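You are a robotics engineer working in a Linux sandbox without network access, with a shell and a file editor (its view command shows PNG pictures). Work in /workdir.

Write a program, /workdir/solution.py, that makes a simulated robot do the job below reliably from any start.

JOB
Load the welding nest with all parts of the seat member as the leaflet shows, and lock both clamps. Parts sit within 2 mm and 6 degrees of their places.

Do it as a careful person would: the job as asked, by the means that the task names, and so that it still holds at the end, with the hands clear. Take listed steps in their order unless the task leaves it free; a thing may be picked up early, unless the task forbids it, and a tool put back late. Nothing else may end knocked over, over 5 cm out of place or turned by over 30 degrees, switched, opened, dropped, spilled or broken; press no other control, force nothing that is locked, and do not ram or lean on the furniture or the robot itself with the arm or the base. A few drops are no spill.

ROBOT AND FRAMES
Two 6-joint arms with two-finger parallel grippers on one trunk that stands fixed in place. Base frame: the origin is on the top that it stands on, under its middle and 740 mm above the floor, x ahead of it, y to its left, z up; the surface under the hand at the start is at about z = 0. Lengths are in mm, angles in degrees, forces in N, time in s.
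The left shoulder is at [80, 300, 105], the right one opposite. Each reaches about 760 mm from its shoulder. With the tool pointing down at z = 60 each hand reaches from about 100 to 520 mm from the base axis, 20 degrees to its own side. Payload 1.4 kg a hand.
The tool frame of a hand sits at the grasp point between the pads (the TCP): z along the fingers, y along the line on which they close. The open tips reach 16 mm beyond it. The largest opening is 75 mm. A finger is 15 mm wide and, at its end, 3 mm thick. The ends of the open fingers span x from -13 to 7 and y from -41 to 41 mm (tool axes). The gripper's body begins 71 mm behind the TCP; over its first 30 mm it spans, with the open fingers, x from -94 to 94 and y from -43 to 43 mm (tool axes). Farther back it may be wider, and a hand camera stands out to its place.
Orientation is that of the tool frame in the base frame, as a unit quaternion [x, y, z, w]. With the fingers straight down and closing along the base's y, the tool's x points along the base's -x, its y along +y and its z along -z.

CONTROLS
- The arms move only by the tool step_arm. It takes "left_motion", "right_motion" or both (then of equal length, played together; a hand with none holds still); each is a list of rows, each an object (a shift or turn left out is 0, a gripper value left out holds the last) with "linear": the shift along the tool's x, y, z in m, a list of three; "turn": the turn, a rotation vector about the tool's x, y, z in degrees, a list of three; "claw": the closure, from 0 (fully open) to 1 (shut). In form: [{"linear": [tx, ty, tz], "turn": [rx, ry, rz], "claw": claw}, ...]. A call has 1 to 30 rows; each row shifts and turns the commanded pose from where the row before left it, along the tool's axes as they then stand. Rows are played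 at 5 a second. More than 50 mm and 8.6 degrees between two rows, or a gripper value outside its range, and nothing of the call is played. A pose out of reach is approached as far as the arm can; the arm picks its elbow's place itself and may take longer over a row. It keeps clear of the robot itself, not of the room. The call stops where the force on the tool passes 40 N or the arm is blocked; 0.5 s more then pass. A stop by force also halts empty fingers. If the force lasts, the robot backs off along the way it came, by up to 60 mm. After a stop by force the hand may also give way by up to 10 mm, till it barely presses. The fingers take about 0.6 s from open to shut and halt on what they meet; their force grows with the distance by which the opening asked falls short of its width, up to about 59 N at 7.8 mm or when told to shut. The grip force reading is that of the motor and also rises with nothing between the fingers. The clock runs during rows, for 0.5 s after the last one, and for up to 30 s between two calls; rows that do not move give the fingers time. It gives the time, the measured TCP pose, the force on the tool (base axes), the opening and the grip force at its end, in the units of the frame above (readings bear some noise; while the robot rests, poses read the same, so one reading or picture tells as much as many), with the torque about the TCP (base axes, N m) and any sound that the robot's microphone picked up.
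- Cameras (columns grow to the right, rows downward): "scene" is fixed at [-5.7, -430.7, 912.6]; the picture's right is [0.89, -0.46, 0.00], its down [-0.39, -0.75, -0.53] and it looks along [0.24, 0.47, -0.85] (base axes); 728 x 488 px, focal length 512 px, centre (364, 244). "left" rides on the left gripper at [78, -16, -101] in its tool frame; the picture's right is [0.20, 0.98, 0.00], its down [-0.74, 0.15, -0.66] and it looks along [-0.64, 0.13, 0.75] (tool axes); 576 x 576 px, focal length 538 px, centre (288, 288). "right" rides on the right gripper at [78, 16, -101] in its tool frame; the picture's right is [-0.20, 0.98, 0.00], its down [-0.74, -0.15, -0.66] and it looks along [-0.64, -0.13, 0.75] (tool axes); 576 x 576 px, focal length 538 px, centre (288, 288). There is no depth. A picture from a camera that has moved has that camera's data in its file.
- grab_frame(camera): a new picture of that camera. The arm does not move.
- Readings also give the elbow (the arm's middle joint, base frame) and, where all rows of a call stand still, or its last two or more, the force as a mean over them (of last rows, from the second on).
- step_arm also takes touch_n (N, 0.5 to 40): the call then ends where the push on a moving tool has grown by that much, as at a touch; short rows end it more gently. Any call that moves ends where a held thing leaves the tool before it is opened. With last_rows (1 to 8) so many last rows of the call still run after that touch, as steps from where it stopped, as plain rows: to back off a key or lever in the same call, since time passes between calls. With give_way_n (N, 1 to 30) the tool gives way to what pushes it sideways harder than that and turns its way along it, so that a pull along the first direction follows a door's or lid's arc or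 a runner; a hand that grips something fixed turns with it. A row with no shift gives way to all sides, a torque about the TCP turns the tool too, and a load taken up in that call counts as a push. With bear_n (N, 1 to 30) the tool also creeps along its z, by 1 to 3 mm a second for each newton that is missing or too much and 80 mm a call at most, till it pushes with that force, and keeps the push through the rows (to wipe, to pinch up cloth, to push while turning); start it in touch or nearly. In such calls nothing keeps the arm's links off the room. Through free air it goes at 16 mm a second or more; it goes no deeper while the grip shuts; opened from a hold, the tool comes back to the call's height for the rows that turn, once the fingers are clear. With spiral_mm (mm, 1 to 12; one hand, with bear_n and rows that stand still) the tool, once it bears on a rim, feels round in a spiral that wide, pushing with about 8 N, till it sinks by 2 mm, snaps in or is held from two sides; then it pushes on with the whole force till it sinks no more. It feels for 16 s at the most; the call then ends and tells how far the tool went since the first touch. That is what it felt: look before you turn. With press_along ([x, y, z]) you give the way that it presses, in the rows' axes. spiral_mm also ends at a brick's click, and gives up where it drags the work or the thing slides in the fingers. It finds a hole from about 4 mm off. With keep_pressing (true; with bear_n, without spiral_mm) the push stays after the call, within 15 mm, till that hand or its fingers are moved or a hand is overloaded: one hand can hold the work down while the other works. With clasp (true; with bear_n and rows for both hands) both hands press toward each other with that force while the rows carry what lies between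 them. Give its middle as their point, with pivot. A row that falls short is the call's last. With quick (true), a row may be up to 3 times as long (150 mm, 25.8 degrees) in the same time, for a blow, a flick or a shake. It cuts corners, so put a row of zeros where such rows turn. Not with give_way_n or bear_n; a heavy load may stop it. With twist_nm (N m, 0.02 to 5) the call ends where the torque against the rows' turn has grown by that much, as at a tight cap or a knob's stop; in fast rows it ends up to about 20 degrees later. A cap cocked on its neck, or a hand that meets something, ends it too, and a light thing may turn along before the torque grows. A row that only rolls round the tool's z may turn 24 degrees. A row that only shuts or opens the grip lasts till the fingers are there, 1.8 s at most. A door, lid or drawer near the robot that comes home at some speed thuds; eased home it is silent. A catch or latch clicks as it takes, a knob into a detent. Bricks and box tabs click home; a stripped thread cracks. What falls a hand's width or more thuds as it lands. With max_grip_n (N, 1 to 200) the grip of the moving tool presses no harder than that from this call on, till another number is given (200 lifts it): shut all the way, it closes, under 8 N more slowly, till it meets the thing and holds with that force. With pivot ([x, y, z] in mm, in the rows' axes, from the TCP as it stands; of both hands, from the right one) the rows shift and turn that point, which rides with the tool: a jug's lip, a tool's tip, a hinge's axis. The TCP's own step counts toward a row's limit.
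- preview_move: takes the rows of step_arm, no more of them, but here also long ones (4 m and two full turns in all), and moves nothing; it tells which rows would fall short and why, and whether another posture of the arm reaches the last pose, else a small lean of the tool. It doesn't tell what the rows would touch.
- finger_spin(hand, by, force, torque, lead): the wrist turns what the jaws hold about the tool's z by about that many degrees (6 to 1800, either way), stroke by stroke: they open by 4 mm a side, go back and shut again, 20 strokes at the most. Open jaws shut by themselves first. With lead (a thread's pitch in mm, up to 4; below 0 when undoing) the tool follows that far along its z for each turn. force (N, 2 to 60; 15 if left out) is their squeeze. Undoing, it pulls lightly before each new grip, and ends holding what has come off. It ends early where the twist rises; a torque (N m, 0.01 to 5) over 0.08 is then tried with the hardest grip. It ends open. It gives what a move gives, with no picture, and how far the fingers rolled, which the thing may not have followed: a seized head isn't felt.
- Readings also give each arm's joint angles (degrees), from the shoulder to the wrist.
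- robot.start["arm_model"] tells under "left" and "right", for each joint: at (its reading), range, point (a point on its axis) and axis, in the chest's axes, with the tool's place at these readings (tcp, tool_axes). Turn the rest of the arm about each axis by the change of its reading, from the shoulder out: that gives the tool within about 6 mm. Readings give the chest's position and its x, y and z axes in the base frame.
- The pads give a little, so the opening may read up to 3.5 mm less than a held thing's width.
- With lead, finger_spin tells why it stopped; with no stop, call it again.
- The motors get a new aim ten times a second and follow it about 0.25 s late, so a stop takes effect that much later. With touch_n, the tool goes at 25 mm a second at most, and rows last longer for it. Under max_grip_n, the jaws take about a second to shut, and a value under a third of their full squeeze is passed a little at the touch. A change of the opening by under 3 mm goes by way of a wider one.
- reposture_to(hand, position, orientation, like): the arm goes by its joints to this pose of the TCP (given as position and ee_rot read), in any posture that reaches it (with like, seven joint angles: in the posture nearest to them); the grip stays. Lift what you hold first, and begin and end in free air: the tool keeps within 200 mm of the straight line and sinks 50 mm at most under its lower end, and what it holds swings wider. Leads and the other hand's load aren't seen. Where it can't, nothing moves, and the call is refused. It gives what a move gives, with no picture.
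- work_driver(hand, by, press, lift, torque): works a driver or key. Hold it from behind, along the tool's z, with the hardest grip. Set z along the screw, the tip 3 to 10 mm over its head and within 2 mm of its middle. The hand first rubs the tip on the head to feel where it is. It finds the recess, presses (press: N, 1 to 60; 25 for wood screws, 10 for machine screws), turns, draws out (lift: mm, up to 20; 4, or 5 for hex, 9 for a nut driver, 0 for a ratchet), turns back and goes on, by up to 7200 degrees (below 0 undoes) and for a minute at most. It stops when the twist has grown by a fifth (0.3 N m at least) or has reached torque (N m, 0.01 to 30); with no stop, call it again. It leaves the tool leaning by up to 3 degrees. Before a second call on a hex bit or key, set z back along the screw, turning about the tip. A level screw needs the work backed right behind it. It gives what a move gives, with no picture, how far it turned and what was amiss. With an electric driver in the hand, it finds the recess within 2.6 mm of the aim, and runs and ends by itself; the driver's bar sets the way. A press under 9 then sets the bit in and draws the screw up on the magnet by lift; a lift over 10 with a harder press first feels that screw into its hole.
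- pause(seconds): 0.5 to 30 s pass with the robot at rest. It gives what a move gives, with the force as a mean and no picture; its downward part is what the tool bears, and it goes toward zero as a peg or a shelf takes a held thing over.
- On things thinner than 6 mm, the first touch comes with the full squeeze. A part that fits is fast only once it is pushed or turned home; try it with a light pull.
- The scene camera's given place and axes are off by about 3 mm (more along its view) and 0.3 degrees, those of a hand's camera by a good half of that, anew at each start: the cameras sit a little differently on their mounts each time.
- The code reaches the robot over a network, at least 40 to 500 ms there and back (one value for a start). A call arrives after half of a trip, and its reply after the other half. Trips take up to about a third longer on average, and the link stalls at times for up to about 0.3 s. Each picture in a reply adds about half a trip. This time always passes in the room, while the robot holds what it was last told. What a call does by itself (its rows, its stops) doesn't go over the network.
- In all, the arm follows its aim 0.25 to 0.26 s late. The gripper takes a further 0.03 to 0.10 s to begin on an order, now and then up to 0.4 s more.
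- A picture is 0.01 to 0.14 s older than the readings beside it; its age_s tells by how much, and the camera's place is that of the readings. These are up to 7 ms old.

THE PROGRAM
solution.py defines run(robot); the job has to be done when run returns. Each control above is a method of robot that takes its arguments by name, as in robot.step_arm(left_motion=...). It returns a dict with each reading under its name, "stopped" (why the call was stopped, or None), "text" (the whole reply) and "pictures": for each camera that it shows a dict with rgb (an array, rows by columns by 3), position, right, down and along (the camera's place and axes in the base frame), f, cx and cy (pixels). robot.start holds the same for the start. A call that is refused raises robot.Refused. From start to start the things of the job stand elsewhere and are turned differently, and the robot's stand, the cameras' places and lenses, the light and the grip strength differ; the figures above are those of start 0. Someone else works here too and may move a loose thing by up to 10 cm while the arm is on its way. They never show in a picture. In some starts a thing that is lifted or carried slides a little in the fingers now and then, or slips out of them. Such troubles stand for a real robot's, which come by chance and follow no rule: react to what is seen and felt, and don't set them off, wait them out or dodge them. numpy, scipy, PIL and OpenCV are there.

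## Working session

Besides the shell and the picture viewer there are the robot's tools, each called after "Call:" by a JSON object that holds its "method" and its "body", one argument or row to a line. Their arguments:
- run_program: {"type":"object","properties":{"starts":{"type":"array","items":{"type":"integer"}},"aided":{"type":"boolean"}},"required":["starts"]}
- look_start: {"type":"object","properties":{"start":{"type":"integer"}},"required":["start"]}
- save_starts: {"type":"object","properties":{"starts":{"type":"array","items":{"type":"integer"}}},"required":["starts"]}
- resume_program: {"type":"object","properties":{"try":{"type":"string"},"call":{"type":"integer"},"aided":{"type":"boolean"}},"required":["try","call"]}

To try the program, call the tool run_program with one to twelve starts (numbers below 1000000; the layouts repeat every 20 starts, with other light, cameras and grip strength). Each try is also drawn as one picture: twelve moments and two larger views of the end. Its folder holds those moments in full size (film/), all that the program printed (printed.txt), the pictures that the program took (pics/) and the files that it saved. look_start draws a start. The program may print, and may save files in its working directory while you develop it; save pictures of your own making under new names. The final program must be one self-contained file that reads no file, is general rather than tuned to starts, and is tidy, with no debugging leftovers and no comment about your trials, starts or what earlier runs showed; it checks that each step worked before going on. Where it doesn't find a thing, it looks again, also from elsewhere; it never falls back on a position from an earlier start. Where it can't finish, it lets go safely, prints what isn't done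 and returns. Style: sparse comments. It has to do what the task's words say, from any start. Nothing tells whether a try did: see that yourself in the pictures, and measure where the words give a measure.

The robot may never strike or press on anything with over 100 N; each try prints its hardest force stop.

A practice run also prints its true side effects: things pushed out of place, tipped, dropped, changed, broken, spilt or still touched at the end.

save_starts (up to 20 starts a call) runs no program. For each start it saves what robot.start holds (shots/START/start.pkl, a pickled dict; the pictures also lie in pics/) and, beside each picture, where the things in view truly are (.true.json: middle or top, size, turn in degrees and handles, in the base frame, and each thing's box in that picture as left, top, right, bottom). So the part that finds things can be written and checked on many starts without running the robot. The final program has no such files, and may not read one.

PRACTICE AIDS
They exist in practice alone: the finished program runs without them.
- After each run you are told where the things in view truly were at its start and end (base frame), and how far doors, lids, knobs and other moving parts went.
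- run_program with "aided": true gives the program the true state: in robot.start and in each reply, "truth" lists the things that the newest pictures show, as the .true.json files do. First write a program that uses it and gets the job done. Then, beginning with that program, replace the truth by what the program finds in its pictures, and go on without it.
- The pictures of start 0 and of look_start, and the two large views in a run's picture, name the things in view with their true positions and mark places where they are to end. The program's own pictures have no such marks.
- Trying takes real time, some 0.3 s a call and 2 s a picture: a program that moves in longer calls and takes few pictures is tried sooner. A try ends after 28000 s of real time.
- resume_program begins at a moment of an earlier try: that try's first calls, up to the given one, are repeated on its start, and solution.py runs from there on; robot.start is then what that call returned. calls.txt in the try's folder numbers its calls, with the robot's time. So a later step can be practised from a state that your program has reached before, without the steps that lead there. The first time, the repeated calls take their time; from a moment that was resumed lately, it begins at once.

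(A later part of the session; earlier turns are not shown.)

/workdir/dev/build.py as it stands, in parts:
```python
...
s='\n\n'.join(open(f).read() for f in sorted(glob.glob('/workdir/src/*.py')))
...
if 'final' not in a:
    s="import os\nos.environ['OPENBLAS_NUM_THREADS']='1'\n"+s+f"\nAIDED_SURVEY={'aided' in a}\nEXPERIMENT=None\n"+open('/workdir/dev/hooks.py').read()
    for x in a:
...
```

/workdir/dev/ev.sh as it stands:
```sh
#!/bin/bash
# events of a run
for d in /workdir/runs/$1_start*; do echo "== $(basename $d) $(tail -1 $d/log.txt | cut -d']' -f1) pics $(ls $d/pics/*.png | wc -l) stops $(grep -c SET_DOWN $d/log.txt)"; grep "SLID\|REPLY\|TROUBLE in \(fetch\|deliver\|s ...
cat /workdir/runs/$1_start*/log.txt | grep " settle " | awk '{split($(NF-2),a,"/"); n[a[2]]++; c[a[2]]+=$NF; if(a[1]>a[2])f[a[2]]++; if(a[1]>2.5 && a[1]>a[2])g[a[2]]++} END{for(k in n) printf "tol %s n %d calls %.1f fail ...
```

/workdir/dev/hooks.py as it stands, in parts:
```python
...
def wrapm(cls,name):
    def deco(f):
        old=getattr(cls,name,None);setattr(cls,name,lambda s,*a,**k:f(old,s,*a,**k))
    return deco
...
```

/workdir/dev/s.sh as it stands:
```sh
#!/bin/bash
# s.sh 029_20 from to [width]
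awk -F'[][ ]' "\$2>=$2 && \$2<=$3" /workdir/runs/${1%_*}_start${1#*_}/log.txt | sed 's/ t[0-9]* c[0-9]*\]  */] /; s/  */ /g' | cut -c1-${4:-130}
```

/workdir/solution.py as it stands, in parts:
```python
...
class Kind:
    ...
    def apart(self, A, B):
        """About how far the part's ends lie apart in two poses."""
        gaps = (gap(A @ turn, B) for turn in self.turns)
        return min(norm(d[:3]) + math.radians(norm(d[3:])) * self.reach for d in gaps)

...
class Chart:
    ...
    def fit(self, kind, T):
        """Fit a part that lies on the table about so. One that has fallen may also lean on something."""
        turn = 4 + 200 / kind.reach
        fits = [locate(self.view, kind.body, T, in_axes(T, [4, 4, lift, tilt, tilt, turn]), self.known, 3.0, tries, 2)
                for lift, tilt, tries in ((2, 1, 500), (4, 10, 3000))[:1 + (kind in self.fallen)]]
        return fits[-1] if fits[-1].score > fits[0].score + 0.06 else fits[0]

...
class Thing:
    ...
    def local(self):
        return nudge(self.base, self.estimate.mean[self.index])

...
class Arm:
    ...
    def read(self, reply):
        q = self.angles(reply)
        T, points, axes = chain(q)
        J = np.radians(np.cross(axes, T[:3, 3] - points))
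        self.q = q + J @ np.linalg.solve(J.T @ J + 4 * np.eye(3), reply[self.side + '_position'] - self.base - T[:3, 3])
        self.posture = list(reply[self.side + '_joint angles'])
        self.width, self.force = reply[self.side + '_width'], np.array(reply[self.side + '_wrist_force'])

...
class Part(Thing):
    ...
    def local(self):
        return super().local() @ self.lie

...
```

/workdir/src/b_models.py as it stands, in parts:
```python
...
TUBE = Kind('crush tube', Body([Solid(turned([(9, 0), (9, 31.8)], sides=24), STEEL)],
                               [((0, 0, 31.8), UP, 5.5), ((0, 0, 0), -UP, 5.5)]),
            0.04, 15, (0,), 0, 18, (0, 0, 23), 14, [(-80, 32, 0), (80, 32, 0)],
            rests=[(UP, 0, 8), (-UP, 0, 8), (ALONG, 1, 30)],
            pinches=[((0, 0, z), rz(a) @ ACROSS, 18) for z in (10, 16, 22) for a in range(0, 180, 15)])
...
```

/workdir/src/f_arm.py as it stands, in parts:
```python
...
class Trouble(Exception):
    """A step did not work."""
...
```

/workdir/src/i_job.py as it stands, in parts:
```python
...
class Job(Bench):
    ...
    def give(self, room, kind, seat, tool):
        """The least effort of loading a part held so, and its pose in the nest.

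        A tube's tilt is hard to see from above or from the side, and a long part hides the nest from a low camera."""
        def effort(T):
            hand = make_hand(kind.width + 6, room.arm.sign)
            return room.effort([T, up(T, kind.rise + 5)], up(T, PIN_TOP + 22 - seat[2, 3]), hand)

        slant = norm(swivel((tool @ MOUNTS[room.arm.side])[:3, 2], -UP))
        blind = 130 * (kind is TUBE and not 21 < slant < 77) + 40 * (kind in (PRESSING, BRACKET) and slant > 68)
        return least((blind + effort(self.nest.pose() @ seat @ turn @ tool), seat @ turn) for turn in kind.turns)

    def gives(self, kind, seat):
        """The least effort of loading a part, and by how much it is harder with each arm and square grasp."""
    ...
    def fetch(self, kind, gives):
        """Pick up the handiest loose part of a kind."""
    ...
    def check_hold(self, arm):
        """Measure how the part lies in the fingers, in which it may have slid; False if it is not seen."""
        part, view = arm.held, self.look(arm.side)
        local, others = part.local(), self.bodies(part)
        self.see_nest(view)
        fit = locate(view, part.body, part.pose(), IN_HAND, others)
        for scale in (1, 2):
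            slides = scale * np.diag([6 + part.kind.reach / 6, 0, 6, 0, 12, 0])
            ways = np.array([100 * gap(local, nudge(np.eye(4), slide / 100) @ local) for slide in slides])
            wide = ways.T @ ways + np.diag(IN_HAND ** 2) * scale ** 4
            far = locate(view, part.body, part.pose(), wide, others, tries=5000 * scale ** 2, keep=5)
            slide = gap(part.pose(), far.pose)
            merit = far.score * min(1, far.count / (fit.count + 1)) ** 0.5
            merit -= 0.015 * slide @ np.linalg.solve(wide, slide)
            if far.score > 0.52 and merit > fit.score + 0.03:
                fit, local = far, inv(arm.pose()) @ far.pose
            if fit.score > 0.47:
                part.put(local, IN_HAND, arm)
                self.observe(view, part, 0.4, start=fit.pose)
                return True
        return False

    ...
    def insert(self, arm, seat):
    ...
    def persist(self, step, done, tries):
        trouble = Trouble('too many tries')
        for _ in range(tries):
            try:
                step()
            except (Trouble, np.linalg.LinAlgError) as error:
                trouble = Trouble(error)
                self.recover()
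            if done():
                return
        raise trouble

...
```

Call:
{"method": "run_program", "body": {
  "starts": [33,34,35,36,37,38,39,42,43,47]
}}

```text
start 33: the program ran to its end; ended at 1185 s after 549 calls; force stops 0; side effects: none; picture: runs/031_start33/film.png
truly, at the start (base frame, mm): narrow channel middle [202.0, 361.0, 9.0], turned 87.0 degrees; short stiffener middle [531.0, 297.0, 16.0], turned -96.0 degrees; flanged pressing middle [291.0, 594.0, 18.0], turned -138.0 degrees; crush tube middle [543.0, 136.0, 16.0], turned 147.0 degrees; seat bracket middle [474.0, -108.0, 15.0], turned 27.0 degrees; crush tube middle [298.0, -107.0, 16.0], turned 160.0 degrees; seat bracket middle [183.0, -96.0, 15.0], turned -4.0 degrees; yellow weld nut middle [418.0, -9.0, 5.0], turned 11.0 degrees; yellow weld nut middle [123.0, 9.0, 5.0], turned 10.0 degrees; yellow weld nut middle [319.0, -61.0, 5.0], turned 86.0 degrees; yellow weld nut middle [203.0, 191.0, 5.0], turned 13.0 degrees; red nest clamp middle [417.0, 254.0, 106.0], turned to 98.0 degrees (shut -3.0, open 98.0); orange nest clamp middle [417.0, 146.0, 106.0], turned to 98.0 degrees (shut -3.0, open 98.0); leaflet middle [708.0, 150.0, 133.0], turned -98.0 degrees
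truly, at the end (base frame, mm): narrow channel middle [315.0, 200.0, 39.0], turned -90.0 degrees; flanged pressing middle [315.0, 200.0, 48.0], turned 90.0 degrees; seat bracket middle [315.0, 258.0, 82.0], turned 90.0 degrees; seat bracket middle [315.0, 142.0, 82.0], turned -90.0 degrees; yellow weld nut middle [315.0, 228.0, 74.0], turned -59.0 degrees; yellow weld nut middle [315.0, 280.0, 74.0], turned -124.0 degrees; yellow weld nut middle [315.0, 120.0, 74.0], turned 60.0 degrees; yellow weld nut middle [315.0, 172.0, 74.0], turned 0.0 degrees
truly, parts that move: red nest clamp turns from -3 (shut) to 98 (open) degrees: 98 at the start, -0.2 to 98 on the way, -0.2 at the end; orange nest clamp turns from -3 (shut) to 98 (open) degrees: 98 at the start, -0.2 to 98 on the way, -0.2 at the end
All parts are loaded and both clamps are locked.

start 34: the program ran to its end; ended at 1089 s after 587 calls; force stops 0; side effects: none; picture: runs/031_start34/film.png
truly, at the start (base frame, mm): narrow channel middle [164.0, 528.0, 9.0], turned -150.0 degrees; short stiffener middle [519.0, 329.0, 16.0], turned 30.0 degrees; flanged pressing middle [388.0, 517.0, 18.0], turned -83.0 degrees; crush tube middle [476.0, 186.0, 16.0], turned -168.0 degrees; seat bracket middle [199.0, 64.0, 15.0], turned -89.0 degrees; crush tube middle [255.0, -141.0, 16.0], turned -29.0 degrees; seat bracket middle [155.0, -73.0, 15.0], turned 91.0 degrees; yellow weld nut middle [317.0, -37.0, 5.0], turned -35.0 degrees; yellow weld nut middle [190.0, 148.0, 5.0], turned -66.0 degrees; yellow weld nut middle [472.0, 14.0, 5.0], turned 53.0 degrees; yellow weld nut middle [481.0, 68.0, 5.0], turned 17.0 degrees; red nest clamp middle [417.0, 254.0, 106.0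], turned to 98.0 degrees (shut -3.0, open 98.0); orange nest clamp middle [417.0, 146.0, 106.0], turned to 98.0 degrees (shut -3.0, open 98.0); leaflet middle [717.0, 146.0, 133.0], turned -89.0 degrees
truly, at the end (base frame, mm): narrow channel middle [315.0, 200.0, 39.0], turned 90.0 degrees; flanged pressing middle [315.0, 200.0, 48.0], turned 90.0 degrees; seat bracket middle [315.0, 142.0, 82.0], turned -90.0 degrees; seat bracket middle [315.0, 258.0, 82.0], turned 90.0 degrees; yellow weld nut middle [315.0, 120.0, 74.0], turned -61.0 degrees; yellow weld nut middle [315.0, 280.0, 74.0], turned -59.0 degrees; yellow weld nut middle [315.0, 172.0, 74.0], turned 60.0 degrees; yellow weld nut middle [315.0, 228.0, 74.0], turned -60.0 degrees
truly, parts that move: red nest clamp turns from -3 (shut) to 98 (open) degrees: 98 at the start, -0.2 to 98 on the way, -0.2 at the end; orange nest clamp turns from -3 (shut) to 98 (open) degrees: 98 at the start, -0.2 to 98 on the way, -0.2 at the end
All parts are loaded and both clamps are locked.

start 35: the program ran to its end; ended at 1274 s after 623 calls; force stops 0; side effects: none; picture: runs/031_start35/film.png
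truly, at the start (base frame, mm): narrow channel middle [139.0, -55.0, 9.0], turned -109.0 degrees; short stiffener middle [571.0, 149.0, 16.0], turned 88.0 degrees; flanged pressing middle [289.0, 190.0, 18.0], turned -104.0 degrees; crush tube middle [193.0, -287.0, 16.0], turned -26.0 degrees; seat bracket middle [426.0, -434.0, 15.0], turned -173.0 degrees; seat bracket middle [310.0, -378.0, 15.0], turned -75.0 degrees; yellow weld nut middle [389.0, 98.0, 5.0], turned 110.0 degrees; yellow weld nut middle [324.0, -297.0, 5.0], turned 172.0 degrees; orange nest clamp middle [417.0, -154.0, 106.0], turned to 98.0 degrees (shut -3.0, open 98.0); red nest clamp middle [417.0, -46.0, 106.0], turned to 98.0 degrees (shut -3.0, open 98.0); leaflet middle [661.0, -173.0, 133.0], turned -77.0 degrees; notebook middle [730.0, 450.0, 7.0], turned -98.0 degrees
truly, at the end (base frame, mm): narrow channel middle [315.0, -100.0, 39.0], turned -90.0 degrees; flanged pressing middle [315.0, -100.0, 48.0], turned -90.0 degrees; seat bracket middle [315.0, -158.0, 82.0], turned -90.0 degrees; seat bracket middle [315.0, -42.0, 82.0], turned 90.0 degrees; yellow weld nut middle [315.0, -72.0, 74.0], turned -180.0 degrees; yellow weld nut middle [315.0, -128.0, 74.0], turned -60.0 degrees; yellow weld nut middle [315.0, -20.0, 74.0], turned -180.0 degrees; yellow weld nut middle [315.0, -180.0, 74.0], turned 0.0 degrees
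truly, parts that move: orange nest clamp turns from -3 (shut) to 98 (open) degrees: 98 at the start, -0.2 to 98 on the way, -0.2 at the end; red nest clamp turns from -3 (shut) to 98 (open) degrees: 98 at the start, -0.2 to 98 on the way, -0.2 at the end
All parts are loaded and both clamps are locked.

start 36: the program ran to its end; ended at 1456 s after 778 calls; force stops 0; side effects: none; picture: runs/031_start36/film.png
truly, at the start (base frame, mm): narrow channel middle [118.0, 64.0, 9.0], turned -93.0 degrees; short stiffener middle [538.0, 386.0, 16.0], turned 131.0 degrees; flanged pressing middle [363.0, 368.0, 18.0], turned -90.0 degrees; crush tube middle [212.0, 56.0, 16.0], turned 35.0 degrees; seat bracket middle [255.0, -105.0, 15.0], turned -9.0 degrees; crush tube middle [545.0, -249.0, 16.0], turned 40.0 degrees; seat bracket middle [177.0, -199.0, 15.0], turned -128.0 degrees; yellow weld nut middle [174.0, -41.0, 5.0], turned 110.0 degrees; yellow weld nut middle [468.0, 133.0, 5.0], turned 61.0 degrees; yellow weld nut middle [376.0, -304.0, 5.0], turned -30.0 degrees; red nest clamp middle [417.0, 154.0, 106.0], turned to 98.0 degrees (shut -3.0, open 98.0); orange nest clamp middle [417.0, 46.0, 106.0], turned to 98.0 degrees (shut -3.0, open 98.0); leaflet middle [717.0, 37.0, 133.0], turned -100.0 degrees
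truly, at the end (base frame, mm): narrow channel middle [315.0, 100.0, 39.0], turned -90.0 degrees; flanged pressing middle [315.0, 100.0, 48.0], turned 90.0 degrees; seat bracket middle [315.0, 42.0, 82.0], turned -90.0 degrees; seat bracket middle [315.0, 158.0, 82.0], turned 90.0 degrees; yellow weld nut middle [315.0, 180.0, 74.0], turned 1.0 degrees; yellow weld nut middle [315.0, 20.0, 74.0], turned 120.0 degrees; yellow weld nut middle [315.0, 128.0, 74.0], turned 0.0 degrees; yellow weld nut middle [315.0, 72.0, 74.0], turned 60.0 degrees
truly, parts that move: red nest clamp turns from -3 (shut) to 98 (open) degrees: 98 at the start, -0.2 to 98 on the way, -0.2 at the end; orange nest clamp turns from -3 (shut) to 98 (open) degrees: 98 at the start, -0.2 to 98 on the way, -0.2 at the end
All parts are loaded and both clamps are locked.

start 37: the program ran to its end; ended at 1295 s after 588 calls; force stops 0; side effects: none; picture: runs/031_start37/film.png
truly, at the start (base frame, mm): narrow channel middle [131.0, 478.0, 9.0], turned -179.0 degrees; short stiffener middle [506.0, 253.0, 16.0], turned -116.0 degrees; flanged pressing middle [423.0, 591.0, 18.0], turned 97.0 degrees; crush tube middle [127.0, 247.0, 16.0], turned 134.0 degrees; seat bracket middle [326.0, 16.0, 15.0], turned -167.0 degrees; crush tube middle [446.0, 224.0, 16.0], turned 95.0 degrees; seat bracket middle [123.0, -32.0, 15.0], turned -8.0 degrees; yellow weld nut middle [130.0, 178.0, 5.0], turned 52.0 degrees; yellow weld nut middle [325.0, -139.0, 5.0], turned 168.0 degrees; yellow weld nut middle [237.0, -114.0, 5.0], turned -156.0 degrees; yellow weld nut middle [228.0, 79.0, 5.0], turned -3.0 degrees; red nest clamp middle [367.0, 304.0, 106.0], turned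 to 98.0 degrees (shut -3.0, open 98.0); orange nest clamp middle [367.0, 196.0, 106.0], turned to 98.0 degrees (shut -3.0, open 98.0); leaflet middle [672.0, 291.0, 133.0], turned -90.0 degrees
truly, at the end (base frame, mm): narrow channel middle [265.0, 250.0, 39.0], turned 90.0 degrees; flanged pressing middle [265.0, 250.0, 48.0], turned 90.0 degrees; seat bracket middle [265.0, 308.0, 82.0], turned 90.0 degrees; seat bracket middle [265.0, 192.0, 82.0], turned -90.0 degrees; yellow weld nut middle [265.0, 278.0, 74.0], turned -60.0 degrees; yellow weld nut middle [265.0, 330.0, 74.0], turned 1.0 degrees; yellow weld nut middle [265.0, 170.0, 74.0], turned -120.0 degrees; yellow weld nut middle [265.0, 222.0, 74.0], turned -60.0 degrees; red nest clamp middle [319.0, 304.0, 121.0], turned to -0.2 degrees (shut -3.0, open 98.0)
truly, parts that move: red nest clamp turns from -3 (shut) to 98 (open) degrees: 98 at the start, -0.2 to 98 on the way, -0.2 at the end; orange nest clamp turns from -3 (shut) to 98 (open) degrees: 98 at the start, -0.2 to 98 on the way, -0.2 at the end
All parts are loaded and both clamps are locked.

start 38: the program ran to its end; ended at 1087 s after 584 calls; force stops 0; side effects: none; picture: runs/031_start38/film.png
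truly, at the start (base frame, mm): narrow channel middle [145.0, -50.0, 9.0], turned 102.0 degrees; short stiffener middle [410.0, 2.0, 16.0], turned 45.0 degrees; flanged pressing middle [446.0, 168.0, 18.0], turned 172.0 degrees; crush tube middle [452.0, -151.0, 16.0], turned 48.0 degrees; seat bracket middle [499.0, -271.0, 15.0], turned 55.0 degrees; crush tube middle [482.0, -384.0, 16.0], turned 83.0 degrees; seat bracket middle [193.0, -573.0, 15.0], turned -88.0 degrees; yellow weld nut middle [259.0, -468.0, 5.0], turned -56.0 degrees; yellow weld nut middle [342.0, -392.0, 5.0], turned 161.0 degrees; yellow weld nut middle [336.0, -563.0, 5.0], turned 6.0 degrees; yellow weld nut middle [147.0, -479.0, 5.0], turned -60.0 degrees; notebook middle [730.0, 350.0, 7.0], turned -98.0 degrees; orange nest clamp middle [417.0, -254.0, 106.0], turned to 98.0 degrees (shut -3.0, open 98.0); red nest clamp middle [417.0, -146.0, 106.0], turned to 98.0 degrees (shut -3.0, open 98.0)
truly, at the end (base frame, mm): narrow channel middle [315.0, -200.0, 39.0], turned 90.0 degrees; flanged pressing middle [315.0, -200.0, 48.0], turned -90.0 degrees; seat bracket middle [315.0, -142.0, 82.0], turned 90.0 degrees; seat bracket middle [315.0, -258.0, 82.0], turned -90.0 degrees; yellow weld nut middle [315.0, -280.0, 74.0], turned 180.0 degrees; yellow weld nut middle [315.0, -172.0, 74.0], turned 0.0 degrees; yellow weld nut middle [315.0, -120.0, 74.0], turned 120.0 degrees; yellow weld nut middle [315.0, -228.0, 74.0], turned 60.0 degrees
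truly, parts that move: orange nest clamp turns from -3 (shut) to 98 (open) degrees: 98 at the start, -0.2 to 98 on the way, -0.2 at the end; red nest clamp turns from -3 (shut) to 98 (open) degrees: 98 at the start, -0.2 to 98 on the way, -0.2 at the end
All parts are loaded and both clamps are locked.

start 39: the program ran to its end; ended at 1279 s after 611 calls; force stops 0; side effects: none; picture: runs/031_start39/film.png
truly, at the start (base frame, mm): narrow channel middle [218.0, 13.0, 9.0], turned -163.0 degrees; short stiffener middle [535.0, 129.0, 16.0], turned 61.0 degrees; flanged pressing middle [407.0, 118.0, 18.0], turned 91.0 degrees; crush tube middle [189.0, -401.0, 16.0], turned -70.0 degrees; seat bracket middle [143.0, -166.0, 15.0], turned -23.0 degrees; crush tube middle [354.0, -368.0, 16.0], turned 146.0 degrees; seat bracket middle [131.0, -635.0, 15.0], turned 45.0 degrees; yellow weld nut middle [316.0, -460.0, 5.0], turned 124.0 degrees; yellow weld nut middle [500.0, -414.0, 5.0], turned 154.0 degrees; yellow weld nut middle [270.0, -450.0, 5.0], turned -84.0 degrees; yellow weld nut middle [227.0, -681.0, 5.0], turned -97.0 degrees; orange nest clamp middle [417.0, -254.0, 106.0], turned to 98.0 degrees (shut -3.0, open 98.0); notebook middle [730.0, 350.0, 7.0], turned -98.0 degrees; leaflet middle [721.0, -168.0, 133.0], turned -77.0 degrees
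truly, at the end (base frame, mm): narrow channel middle [315.0, -200.0, 39.0], turned -90.0 degrees; flanged pressing middle [315.0, -200.0, 48.0], turned 90.0 degrees; crush tube middle [315.0, -280.0, 48.0], turned -111.0 degrees; seat bracket middle [315.0, -142.0, 82.0], turned 90.0 degrees; seat bracket middle [315.0, -258.0, 82.0], turned -90.0 degrees; yellow weld nut middle [315.0, -228.0, 74.0], turned -180.0 degrees; yellow weld nut middle [315.0, -120.0, 74.0], turned -179.0 degrees; yellow weld nut middle [315.0, -172.0, 74.0], turned -180.0 degrees; yellow weld nut middle [315.0, -280.0, 74.0], turned 180.0 degrees
truly, parts that move: orange nest clamp turns from -3 (shut) to 98 (open) degrees: 98 at the start, -0.2 to 98 on the way, -0.2 at the end; red nest clamp turns from -3 (shut) to 98 (open) degrees: 98 at the start, -0.2 to 98 on the way, -0.2 at the end
All parts are loaded and both clamps are locked.

start 42: the program ran to its end; ended at 1113 s after 564 calls; force stops 0; side effects: none; picture: runs/031_start42/film.png
truly, at the start (base frame, mm): narrow channel middle [153.0, 464.0, 9.0], turned 166.0 degrees; short stiffener middle [501.0, 517.0, 16.0], turned -34.0 degrees; flanged pressing middle [360.0, 501.0, 18.0], turned -77.0 degrees; crush tube middle [514.0, -183.0, 16.0], turned -34.0 degrees; seat bracket middle [406.0, -63.0, 15.0], turned -77.0 degrees; crush tube middle [140.0, -173.0, 16.0], turned 111.0 degrees; seat bracket middle [177.0, -75.0, 15.0], turned 3.0 degrees; yellow weld nut middle [341.0, -48.0, 5.0], turned 106.0 degrees; yellow weld nut middle [257.0, -122.0, 5.0], turned 177.0 degrees; yellow weld nut middle [261.0, -173.0, 5.0], turned 128.0 degrees; yellow weld nut middle [167.0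, 203.0, 5.0], turned 57.0 degrees; red nest clamp middle [417.0, 254.0, 107.0], turned to 97.6 degrees (shut -3.0, open 98.0); orange nest clamp middle [417.0, 146.0, 106.0], turned to 98.0 degrees (shut -3.0, open 98.0); leaflet middle [705.0, 294.0, 133.0], turned -91.0 degrees
truly, at the end (base frame, mm): narrow channel middle [315.0, 200.0, 39.0], turned -90.0 degrees; flanged pressing middle [315.0, 200.0, 48.0], turned -90.0 degrees; seat bracket middle [315.0, 142.0, 82.0], turned -90.0 degrees; seat bracket middle [315.0, 258.0, 82.0], turned 90.0 degrees; yellow weld nut middle [315.0, 280.0, 74.0], turned -59.0 degrees; yellow weld nut middle [315.0, 120.0, 74.0], turned 180.0 degrees; yellow weld nut middle [315.0, 172.0, 74.0], turned -180.0 degrees; yellow weld nut middle [315.0, 228.0, 74.0], turned 0.0 degrees
truly, parts that move: red nest clamp turns from -3 (shut) to 98 (open) degrees: 97.6 at the start, -0.2 to 97.6 on the way, -0.2 at the end; orange nest clamp turns from -3 (shut) to 98 (open) degrees: 98 at the start, -0.2 to 98 on the way, -0.2 at the end
All parts are loaded and both clamps are locked.

start 43: the program ran to its end; ended at 1263 s after 642 calls; force stops 0; side effects: none; picture: runs/031_start43/film.png
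truly, at the start (base frame, mm): narrow channel middle [119.0, 505.0, 9.0], turned 138.0 degrees; short stiffener middle [523.0, 389.0, 16.0], turned -62.0 degrees; flanged pressing middle [426.0, 583.0, 18.0], turned -88.0 degrees; crush tube middle [202.0, 234.0, 16.0], turned 44.0 degrees; seat bracket middle [214.0, -10.0, 15.0], turned 92.0 degrees; crush tube middle [449.0, 305.0, 16.0], turned 179.0 degrees; seat bracket middle [218.0, -126.0, 15.0], turned 75.0 degrees; yellow weld nut middle [558.0, 154.0, 5.0], turned -177.0 degrees; yellow weld nut middle [406.0, 57.0, 5.0], turned -39.0 degrees; orange nest clamp middle [417.0, 246.0, 106.0], turned to 98.0 degrees (shut -3.0, open 98.0); red nest clamp middle [417.0, 354.0, 106.0], turned to 98.0 degrees (shut -3.0, open 98.0); leaflet middle [688.0, 389.0, 133.0], turned -91.0 degrees
truly, at the end (base frame, mm): narrow channel middle [315.0, 300.0, 39.0], turned -90.0 degrees; flanged pressing middle [315.0, 300.0, 48.0], turned 90.0 degrees; seat bracket middle [315.0, 242.0, 82.0], turned -90.0 degrees; seat bracket middle [315.0, 358.0, 82.0], turned 90.0 degrees; yellow weld nut middle [315.0, 272.0, 74.0], turned 180.0 degrees; yellow weld nut middle [315.0, 220.0, 74.0], turned -60.0 degrees; yellow weld nut middle [315.0, 328.0, 74.0], turned 0.0 degrees; yellow weld nut middle [315.0, 380.0, 74.0], turned -1.0 degrees; long copper arm middle [185.0, -878.0, 20.0], turned -90.0 degrees
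truly, parts that move: orange nest clamp turns from -3 (shut) to 98 (open) degrees: 98 at the start, -0.2 to 98 on the way, -0.2 at the end; red nest clamp turns from -3 (shut) to 98 (open) degrees: 98 at the start, -0.2 to 98 on the way, -0.2 at the end
All parts are loaded and both clamps are locked.

start 47: the program ran to its end; ended at 1265 s after 643 calls; force stops 0; side effects: none; picture: runs/031_start47/film.png
truly, at the start (base frame, mm): narrow channel middle [177.0, 18.0, 9.0], turned -88.0 degrees; flanged pressing middle [358.0, 216.0, 18.0], turned 161.0 degrees; crush tube middle [455.0, -149.0, 16.0], turned 118.0 degrees; seat bracket middle [187.0, -199.0, 15.0], turned 69.0 degrees; crush tube middle [540.0, -225.0, 16.0], turned -79.0 degrees; seat bracket middle [354.0, -423.0, 15.0], turned -171.0 degrees; yellow weld nut middle [512.0, -383.0, 5.0], turned 39.0 degrees; yellow weld nut middle [84.0, -596.0, 5.0], turned 6.0 degrees; yellow weld nut middle [258.0, -373.0, 5.0], turned 68.0 degrees; yellow weld nut middle [212.0, -411.0, 5.0], turned -115.0 degrees; orange nest clamp middle [417.0, -254.0, 106.0], turned to 98.0 degrees (shut -3.0, open 98.0); red nest clamp middle [417.0, -146.0, 106.0], turned to 98.0 degrees (shut -3.0, open 98.0); notebook middle [730.0, 350.0, 7.0], turned -98.0 degrees; leaflet middle [700.0, -252.0, 133.0], turned -86.0 degrees
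truly, at the end (base frame, mm): narrow channel middle [315.0, -200.0, 39.0], turned -90.0 degrees; flanged pressing middle [315.0, -200.0, 48.0], turned -90.0 degrees; seat bracket middle [315.0, -142.0, 82.0], turned 90.0 degrees; seat bracket middle [315.0, -258.0, 82.0], turned -90.0 degrees; yellow weld nut middle [315.0, -120.0, 74.0], turned 61.0 degrees; yellow weld nut middle [315.0, -280.0, 74.0], turned 120.0 degrees; yellow weld nut middle [315.0, -172.0, 74.0], turned -60.0 degrees; yellow weld nut middle [315.0, -228.0, 74.0], turned 121.0 degrees
truly, parts that move: orange nest clamp turns from -3 (shut) to 98 (open) degrees: 98 at the start, -0.2 to 98 on the way, -0.2 at the end; red nest clamp turns from -3 (shut) to 98 (open) degrees: 98 at the start, -0.2 to 98 on the way, -0.2 at the end
All parts are loaded and both clamps are locked.
```

```bash
cd /workdir; dev/ev.sh 031 140 14 | sed 's/ t[0-9]* c[0-9]*\]  */] /; s/; the commanded.*//' | grep -v "REPLY .'stopped"; python3 dev/ins.py 31 | tail -1; echo; grep -h "SEAT" runs/031_*/log.txt runs/029_*/log.txt | sed 's/.*SEAT //' | tr -d '[]' | awk '{d=sqrt($2*$2+$3*$3+$4*$4); n[$1]++; if(d>m[$1])m[$1]=d} END{for(k in n)printf "%s %d max %.1f; ",k,n[k],m[k]}'
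```

```text
== 031_start33 [549 t1185 c128 pics 143 stops 1
[68] TROUBLE in fetch : the crush tube is not where it was
== 031_start34 [587 t1090 c204 pics 155 stops 0
[170] TROUBLE in fetch : the crush tube is not where it was
[264] SLID stiffener [-0.3 -0.3 -5.2 -0.5 -2.3 -0.5]
[529] REPLY ["left hand out of reach, approached as far as the arm can: row 1 (row 1: the arm can't take that pose from this pos
== 031_start35 [623 t1274 c153 pics 160 stops 2
[507] REPLY ["right hand out of reach, approached as far as the arm can: row 1 (row 1: the arm would meet the robot's body; sho
[566] REPLY ["right hand out of reach, approached as far as the arm can: row 1 (row 1: the arm can't take that pose from this p
== 031_start36 [778 t1456 c162 pics 182 stops 3
[257] TROUBLE in deliver : the crush tube does not go onto the pins
[560] TROUBLE in fetch : the yellow weld nut is not where it was
== 031_start37 [588 t1295 c242 pics 152 stops 1
[213] TROUBLE in fetch : the flanged pressing is not where it was
[403] TROUBLE in fetch : the yellow weld nut is not where it was
== 031_start38 [584 t1087 c160 pics 150 stops 2
[549] REPLY ["right hand out of reach, approached as far as the arm can: row 1 (row 1: the arm can't take that pose from this p
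== 031_start39 [611 t1279 c138 pics 154 stops 2
[355] TROUBLE in fetch : the seat bracket is not where it was
== 031_start42 [564 t1113 c134 pics 142 stops 0
[286] TROUBLE in fetch : the seat bracket is not where it was
[303] TROUBLE in deliver : stopped in row 9 (left hand): the held thing left the tool
== 031_start43 [642 t1263 c205 pics 169 stops 0
== 031_start47 [643 t1265 c200 pics 170 stops 2
[333] TROUBLE in fetch : the seat bracket is not where it was
[456] TROUBLE in fetch : the yellow weld nut is not where it was
tol 1.2 n 82 calls 2.4 fail 3 bad 0; tol 0.8 n 42 calls 3.6 fail 6 bad 0; tol 0.9 n 114 calls 3.1 fail 0 bad 0; tol 2.0 n 114 calls 0.8 fail 0 bad 0; tol 1.5 n 124 calls 1.5 fail 3 bad 0; tol 2 n 50 calls 0.5 fail 0 bad 0; tol 2.5 n 140 calls 0.6 fail 1 bad 1; tol 3 n 50 calls 0.2 fail 0 bad 0; 
031_36 181 tube 4 78 475 FAIL; 
channel 20 max 1.7; nut 80 max 1.0; stiffener 20 max 1.8; tube 40 max 1.4; bracket 40 max 2.2; pressing 20 max 1.3; 
```

```bash
cd /workdir; sed -i 's/not 21 < slant < 77/not 21 < slant < 72/' src/i_job.py; dev/s.sh 031_35 503 512 260 | grep -v "see "; dev/s.sh 031_36 160 181 170 | grep plan; cat > dev/x_giveup.py <<'EOF'
@wrapm(Job,'load')
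def _(old,s,kind,seat):
    if kind is TUBE:
        s.fetch(kind,s.gives(kind,seat)[1]);raise Trouble('this test gives up here')
    old(s,kind,seat)
EXPERIMENT=None
EOF
python3 dev/build.py dev/x_giveup.py
```

```text
[507] REPLY ["right hand out of reach, approached as far as the arm can: row 1 (row 1: the arm would meet the robot's body; short by 4.0 mm and 1.0 degrees)"]
[508] anchor [-0.4 -0.4 0.3]
[508] settle 1.1/0.8 in 7
[509] width 19.1 7
[510] width 18.3
2294 lines
```

Call:
{"method": "run_program", "body": {
  "starts": [16],
  "aided": true
}}

```text
start 16: the program ran to its end; ended at 254 s after 108 calls; force stops 0; side effects: none; picture: runs/032_start16/film.png
truly, at the start (base frame, mm): narrow channel middle [118.0, 64.0, 9.0], turned -93.0 degrees; short stiffener middle [538.0, 386.0, 16.0], turned 131.0 degrees; flanged pressing middle [363.0, 368.0, 18.0], turned -90.0 degrees; crush tube middle [212.0, 56.0, 16.0], turned 35.0 degrees; seat bracket middle [255.0, -105.0, 15.0], turned -9.0 degrees; crush tube middle [545.0, -249.0, 16.0], turned 40.0 degrees; seat bracket middle [177.0, -199.0, 15.0], turned -128.0 degrees; yellow weld nut middle [174.0, -41.0, 5.0], turned 110.0 degrees; yellow weld nut middle [376.0, -304.0, 5.0], turned -30.0 degrees; red nest clamp middle [417.0, 154.0, 106.0], turned to 98.0 degrees (shut -3.0, open 98.0); orange nest clamp middle [417.0, 46.0, 106.0], turned to 98.0 degrees (shut -3.0, open 98.0); leaflet middle [717.0, 37.0, 133.0], turned -100.0 degrees
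truly, at the end (base frame, mm): narrow channel middle [315.0, 100.0, 39.0], turned -90.0 degrees; short stiffener middle [538.0, 386.0, 16.0], turned 131.0 degrees; flanged pressing middle [363.0, 368.0, 18.0], turned -90.0 degrees; crush tube middle [152.0, 62.0, 16.0], turned -20.0 degrees; seat bracket middle [255.0, -105.0, 15.0], turned -9.0 degrees; seat bracket middle [177.0, -199.0, 15.0], turned -128.0 degrees; yellow weld nut middle [174.0, -41.0, 5.0], turned 110.0 degrees; yellow weld nut middle [376.0, -304.0, 5.0], turned -30.0 degrees
truly, parts that move: red nest clamp turns from -3 (shut) to 98 (open) degrees: 98 at the start, 98 to 98 on the way, 98 at the end; orange nest clamp turns from -3 (shut) to 98 (open) degrees: 98 at the start, 98 to 98 on the way, 98 at the end
Not finished, as this test gives up here: 2 x crush tube not loaded, 1 x short stiffener not loaded, 1 x flanged pressing not loaded, 2 x seat bracket not loaded, 4 x yellow weld nut not loaded, red clamp not seen locked, orange clamp not seen locked.
```

```bash
cd /workdir; cat > tmp/e.py <<'EOF'
import sys;sys.path.insert(0,'/workdir/dev');from ed import *
sub('i_job.py','''                trouble = Trouble(error)
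''','''                print(f'Trying again: {error}.')
                trouble = Trouble(error)
''','''            if fit.score > 0.47:
''','''            if fit.score > 0.47:
                if part.kind.apart(part.local(), local) > 5 + part.kind.reach / 20:
                    print(f'The {part.kind.name} has slid in the fingers.')
''')
EOF
python3 tmp/e.py; python3 dev/build.py final; cp -r src tmp/src_v6; python3 -c "exec(open('solution.py').read())"; awk 'length>120' solution.py; grep -n "print(\|open(\|import \|truth\|sleep" solution.py; grep -n '#' solution.py | cut -c1-110; grep -c '"""' solution.py; grep -o '""".*' solution.py | grep -i "start\|run\b\|tri[ae]\|earlier" 
```

```text
2145 lines
5:import contextlib
6:import copy
7:import functools
8:import itertools
9:import math
11:import cv2
12:import numpy as np
13:from scipy import ndimage
14:from scipy.linalg import block_diag
15:from scipy.sparse.csgraph import dijkstra
16:from scipy.spatial import ConvexHull, cKDTree
17:from scipy.spatial.transform import Rotation
1863:                    print(f'The {part.kind.name} has slid in the fingers.')
2010:                print(f'Trying again: {error}.')
2141:        print('All parts are loaded and both clamps are locked.')
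2143:        print(f'Not finished, as {trouble}: {", ".join(job.undone())}.')
22:# ---------------------------------------------------------------- geometry
179:# ---------------------------------------------------------------- models
189:# Sections of a finger: z, front, back, inner face, outer face.
348:# ---------------------------------------------------------------- fitting models to pictures
579:# ---------------------------------------------------------------- finding things on the table
800:# ---------------------------------------------------------------- what is where
871:# ---------------------------------------------------------------- arms
1144:# ---------------------------------------------------------------- keeping clear
1245:# ---------------------------------------------------------------- the bench
1590:# ---------------------------------------------------------------- handling parts
98
```

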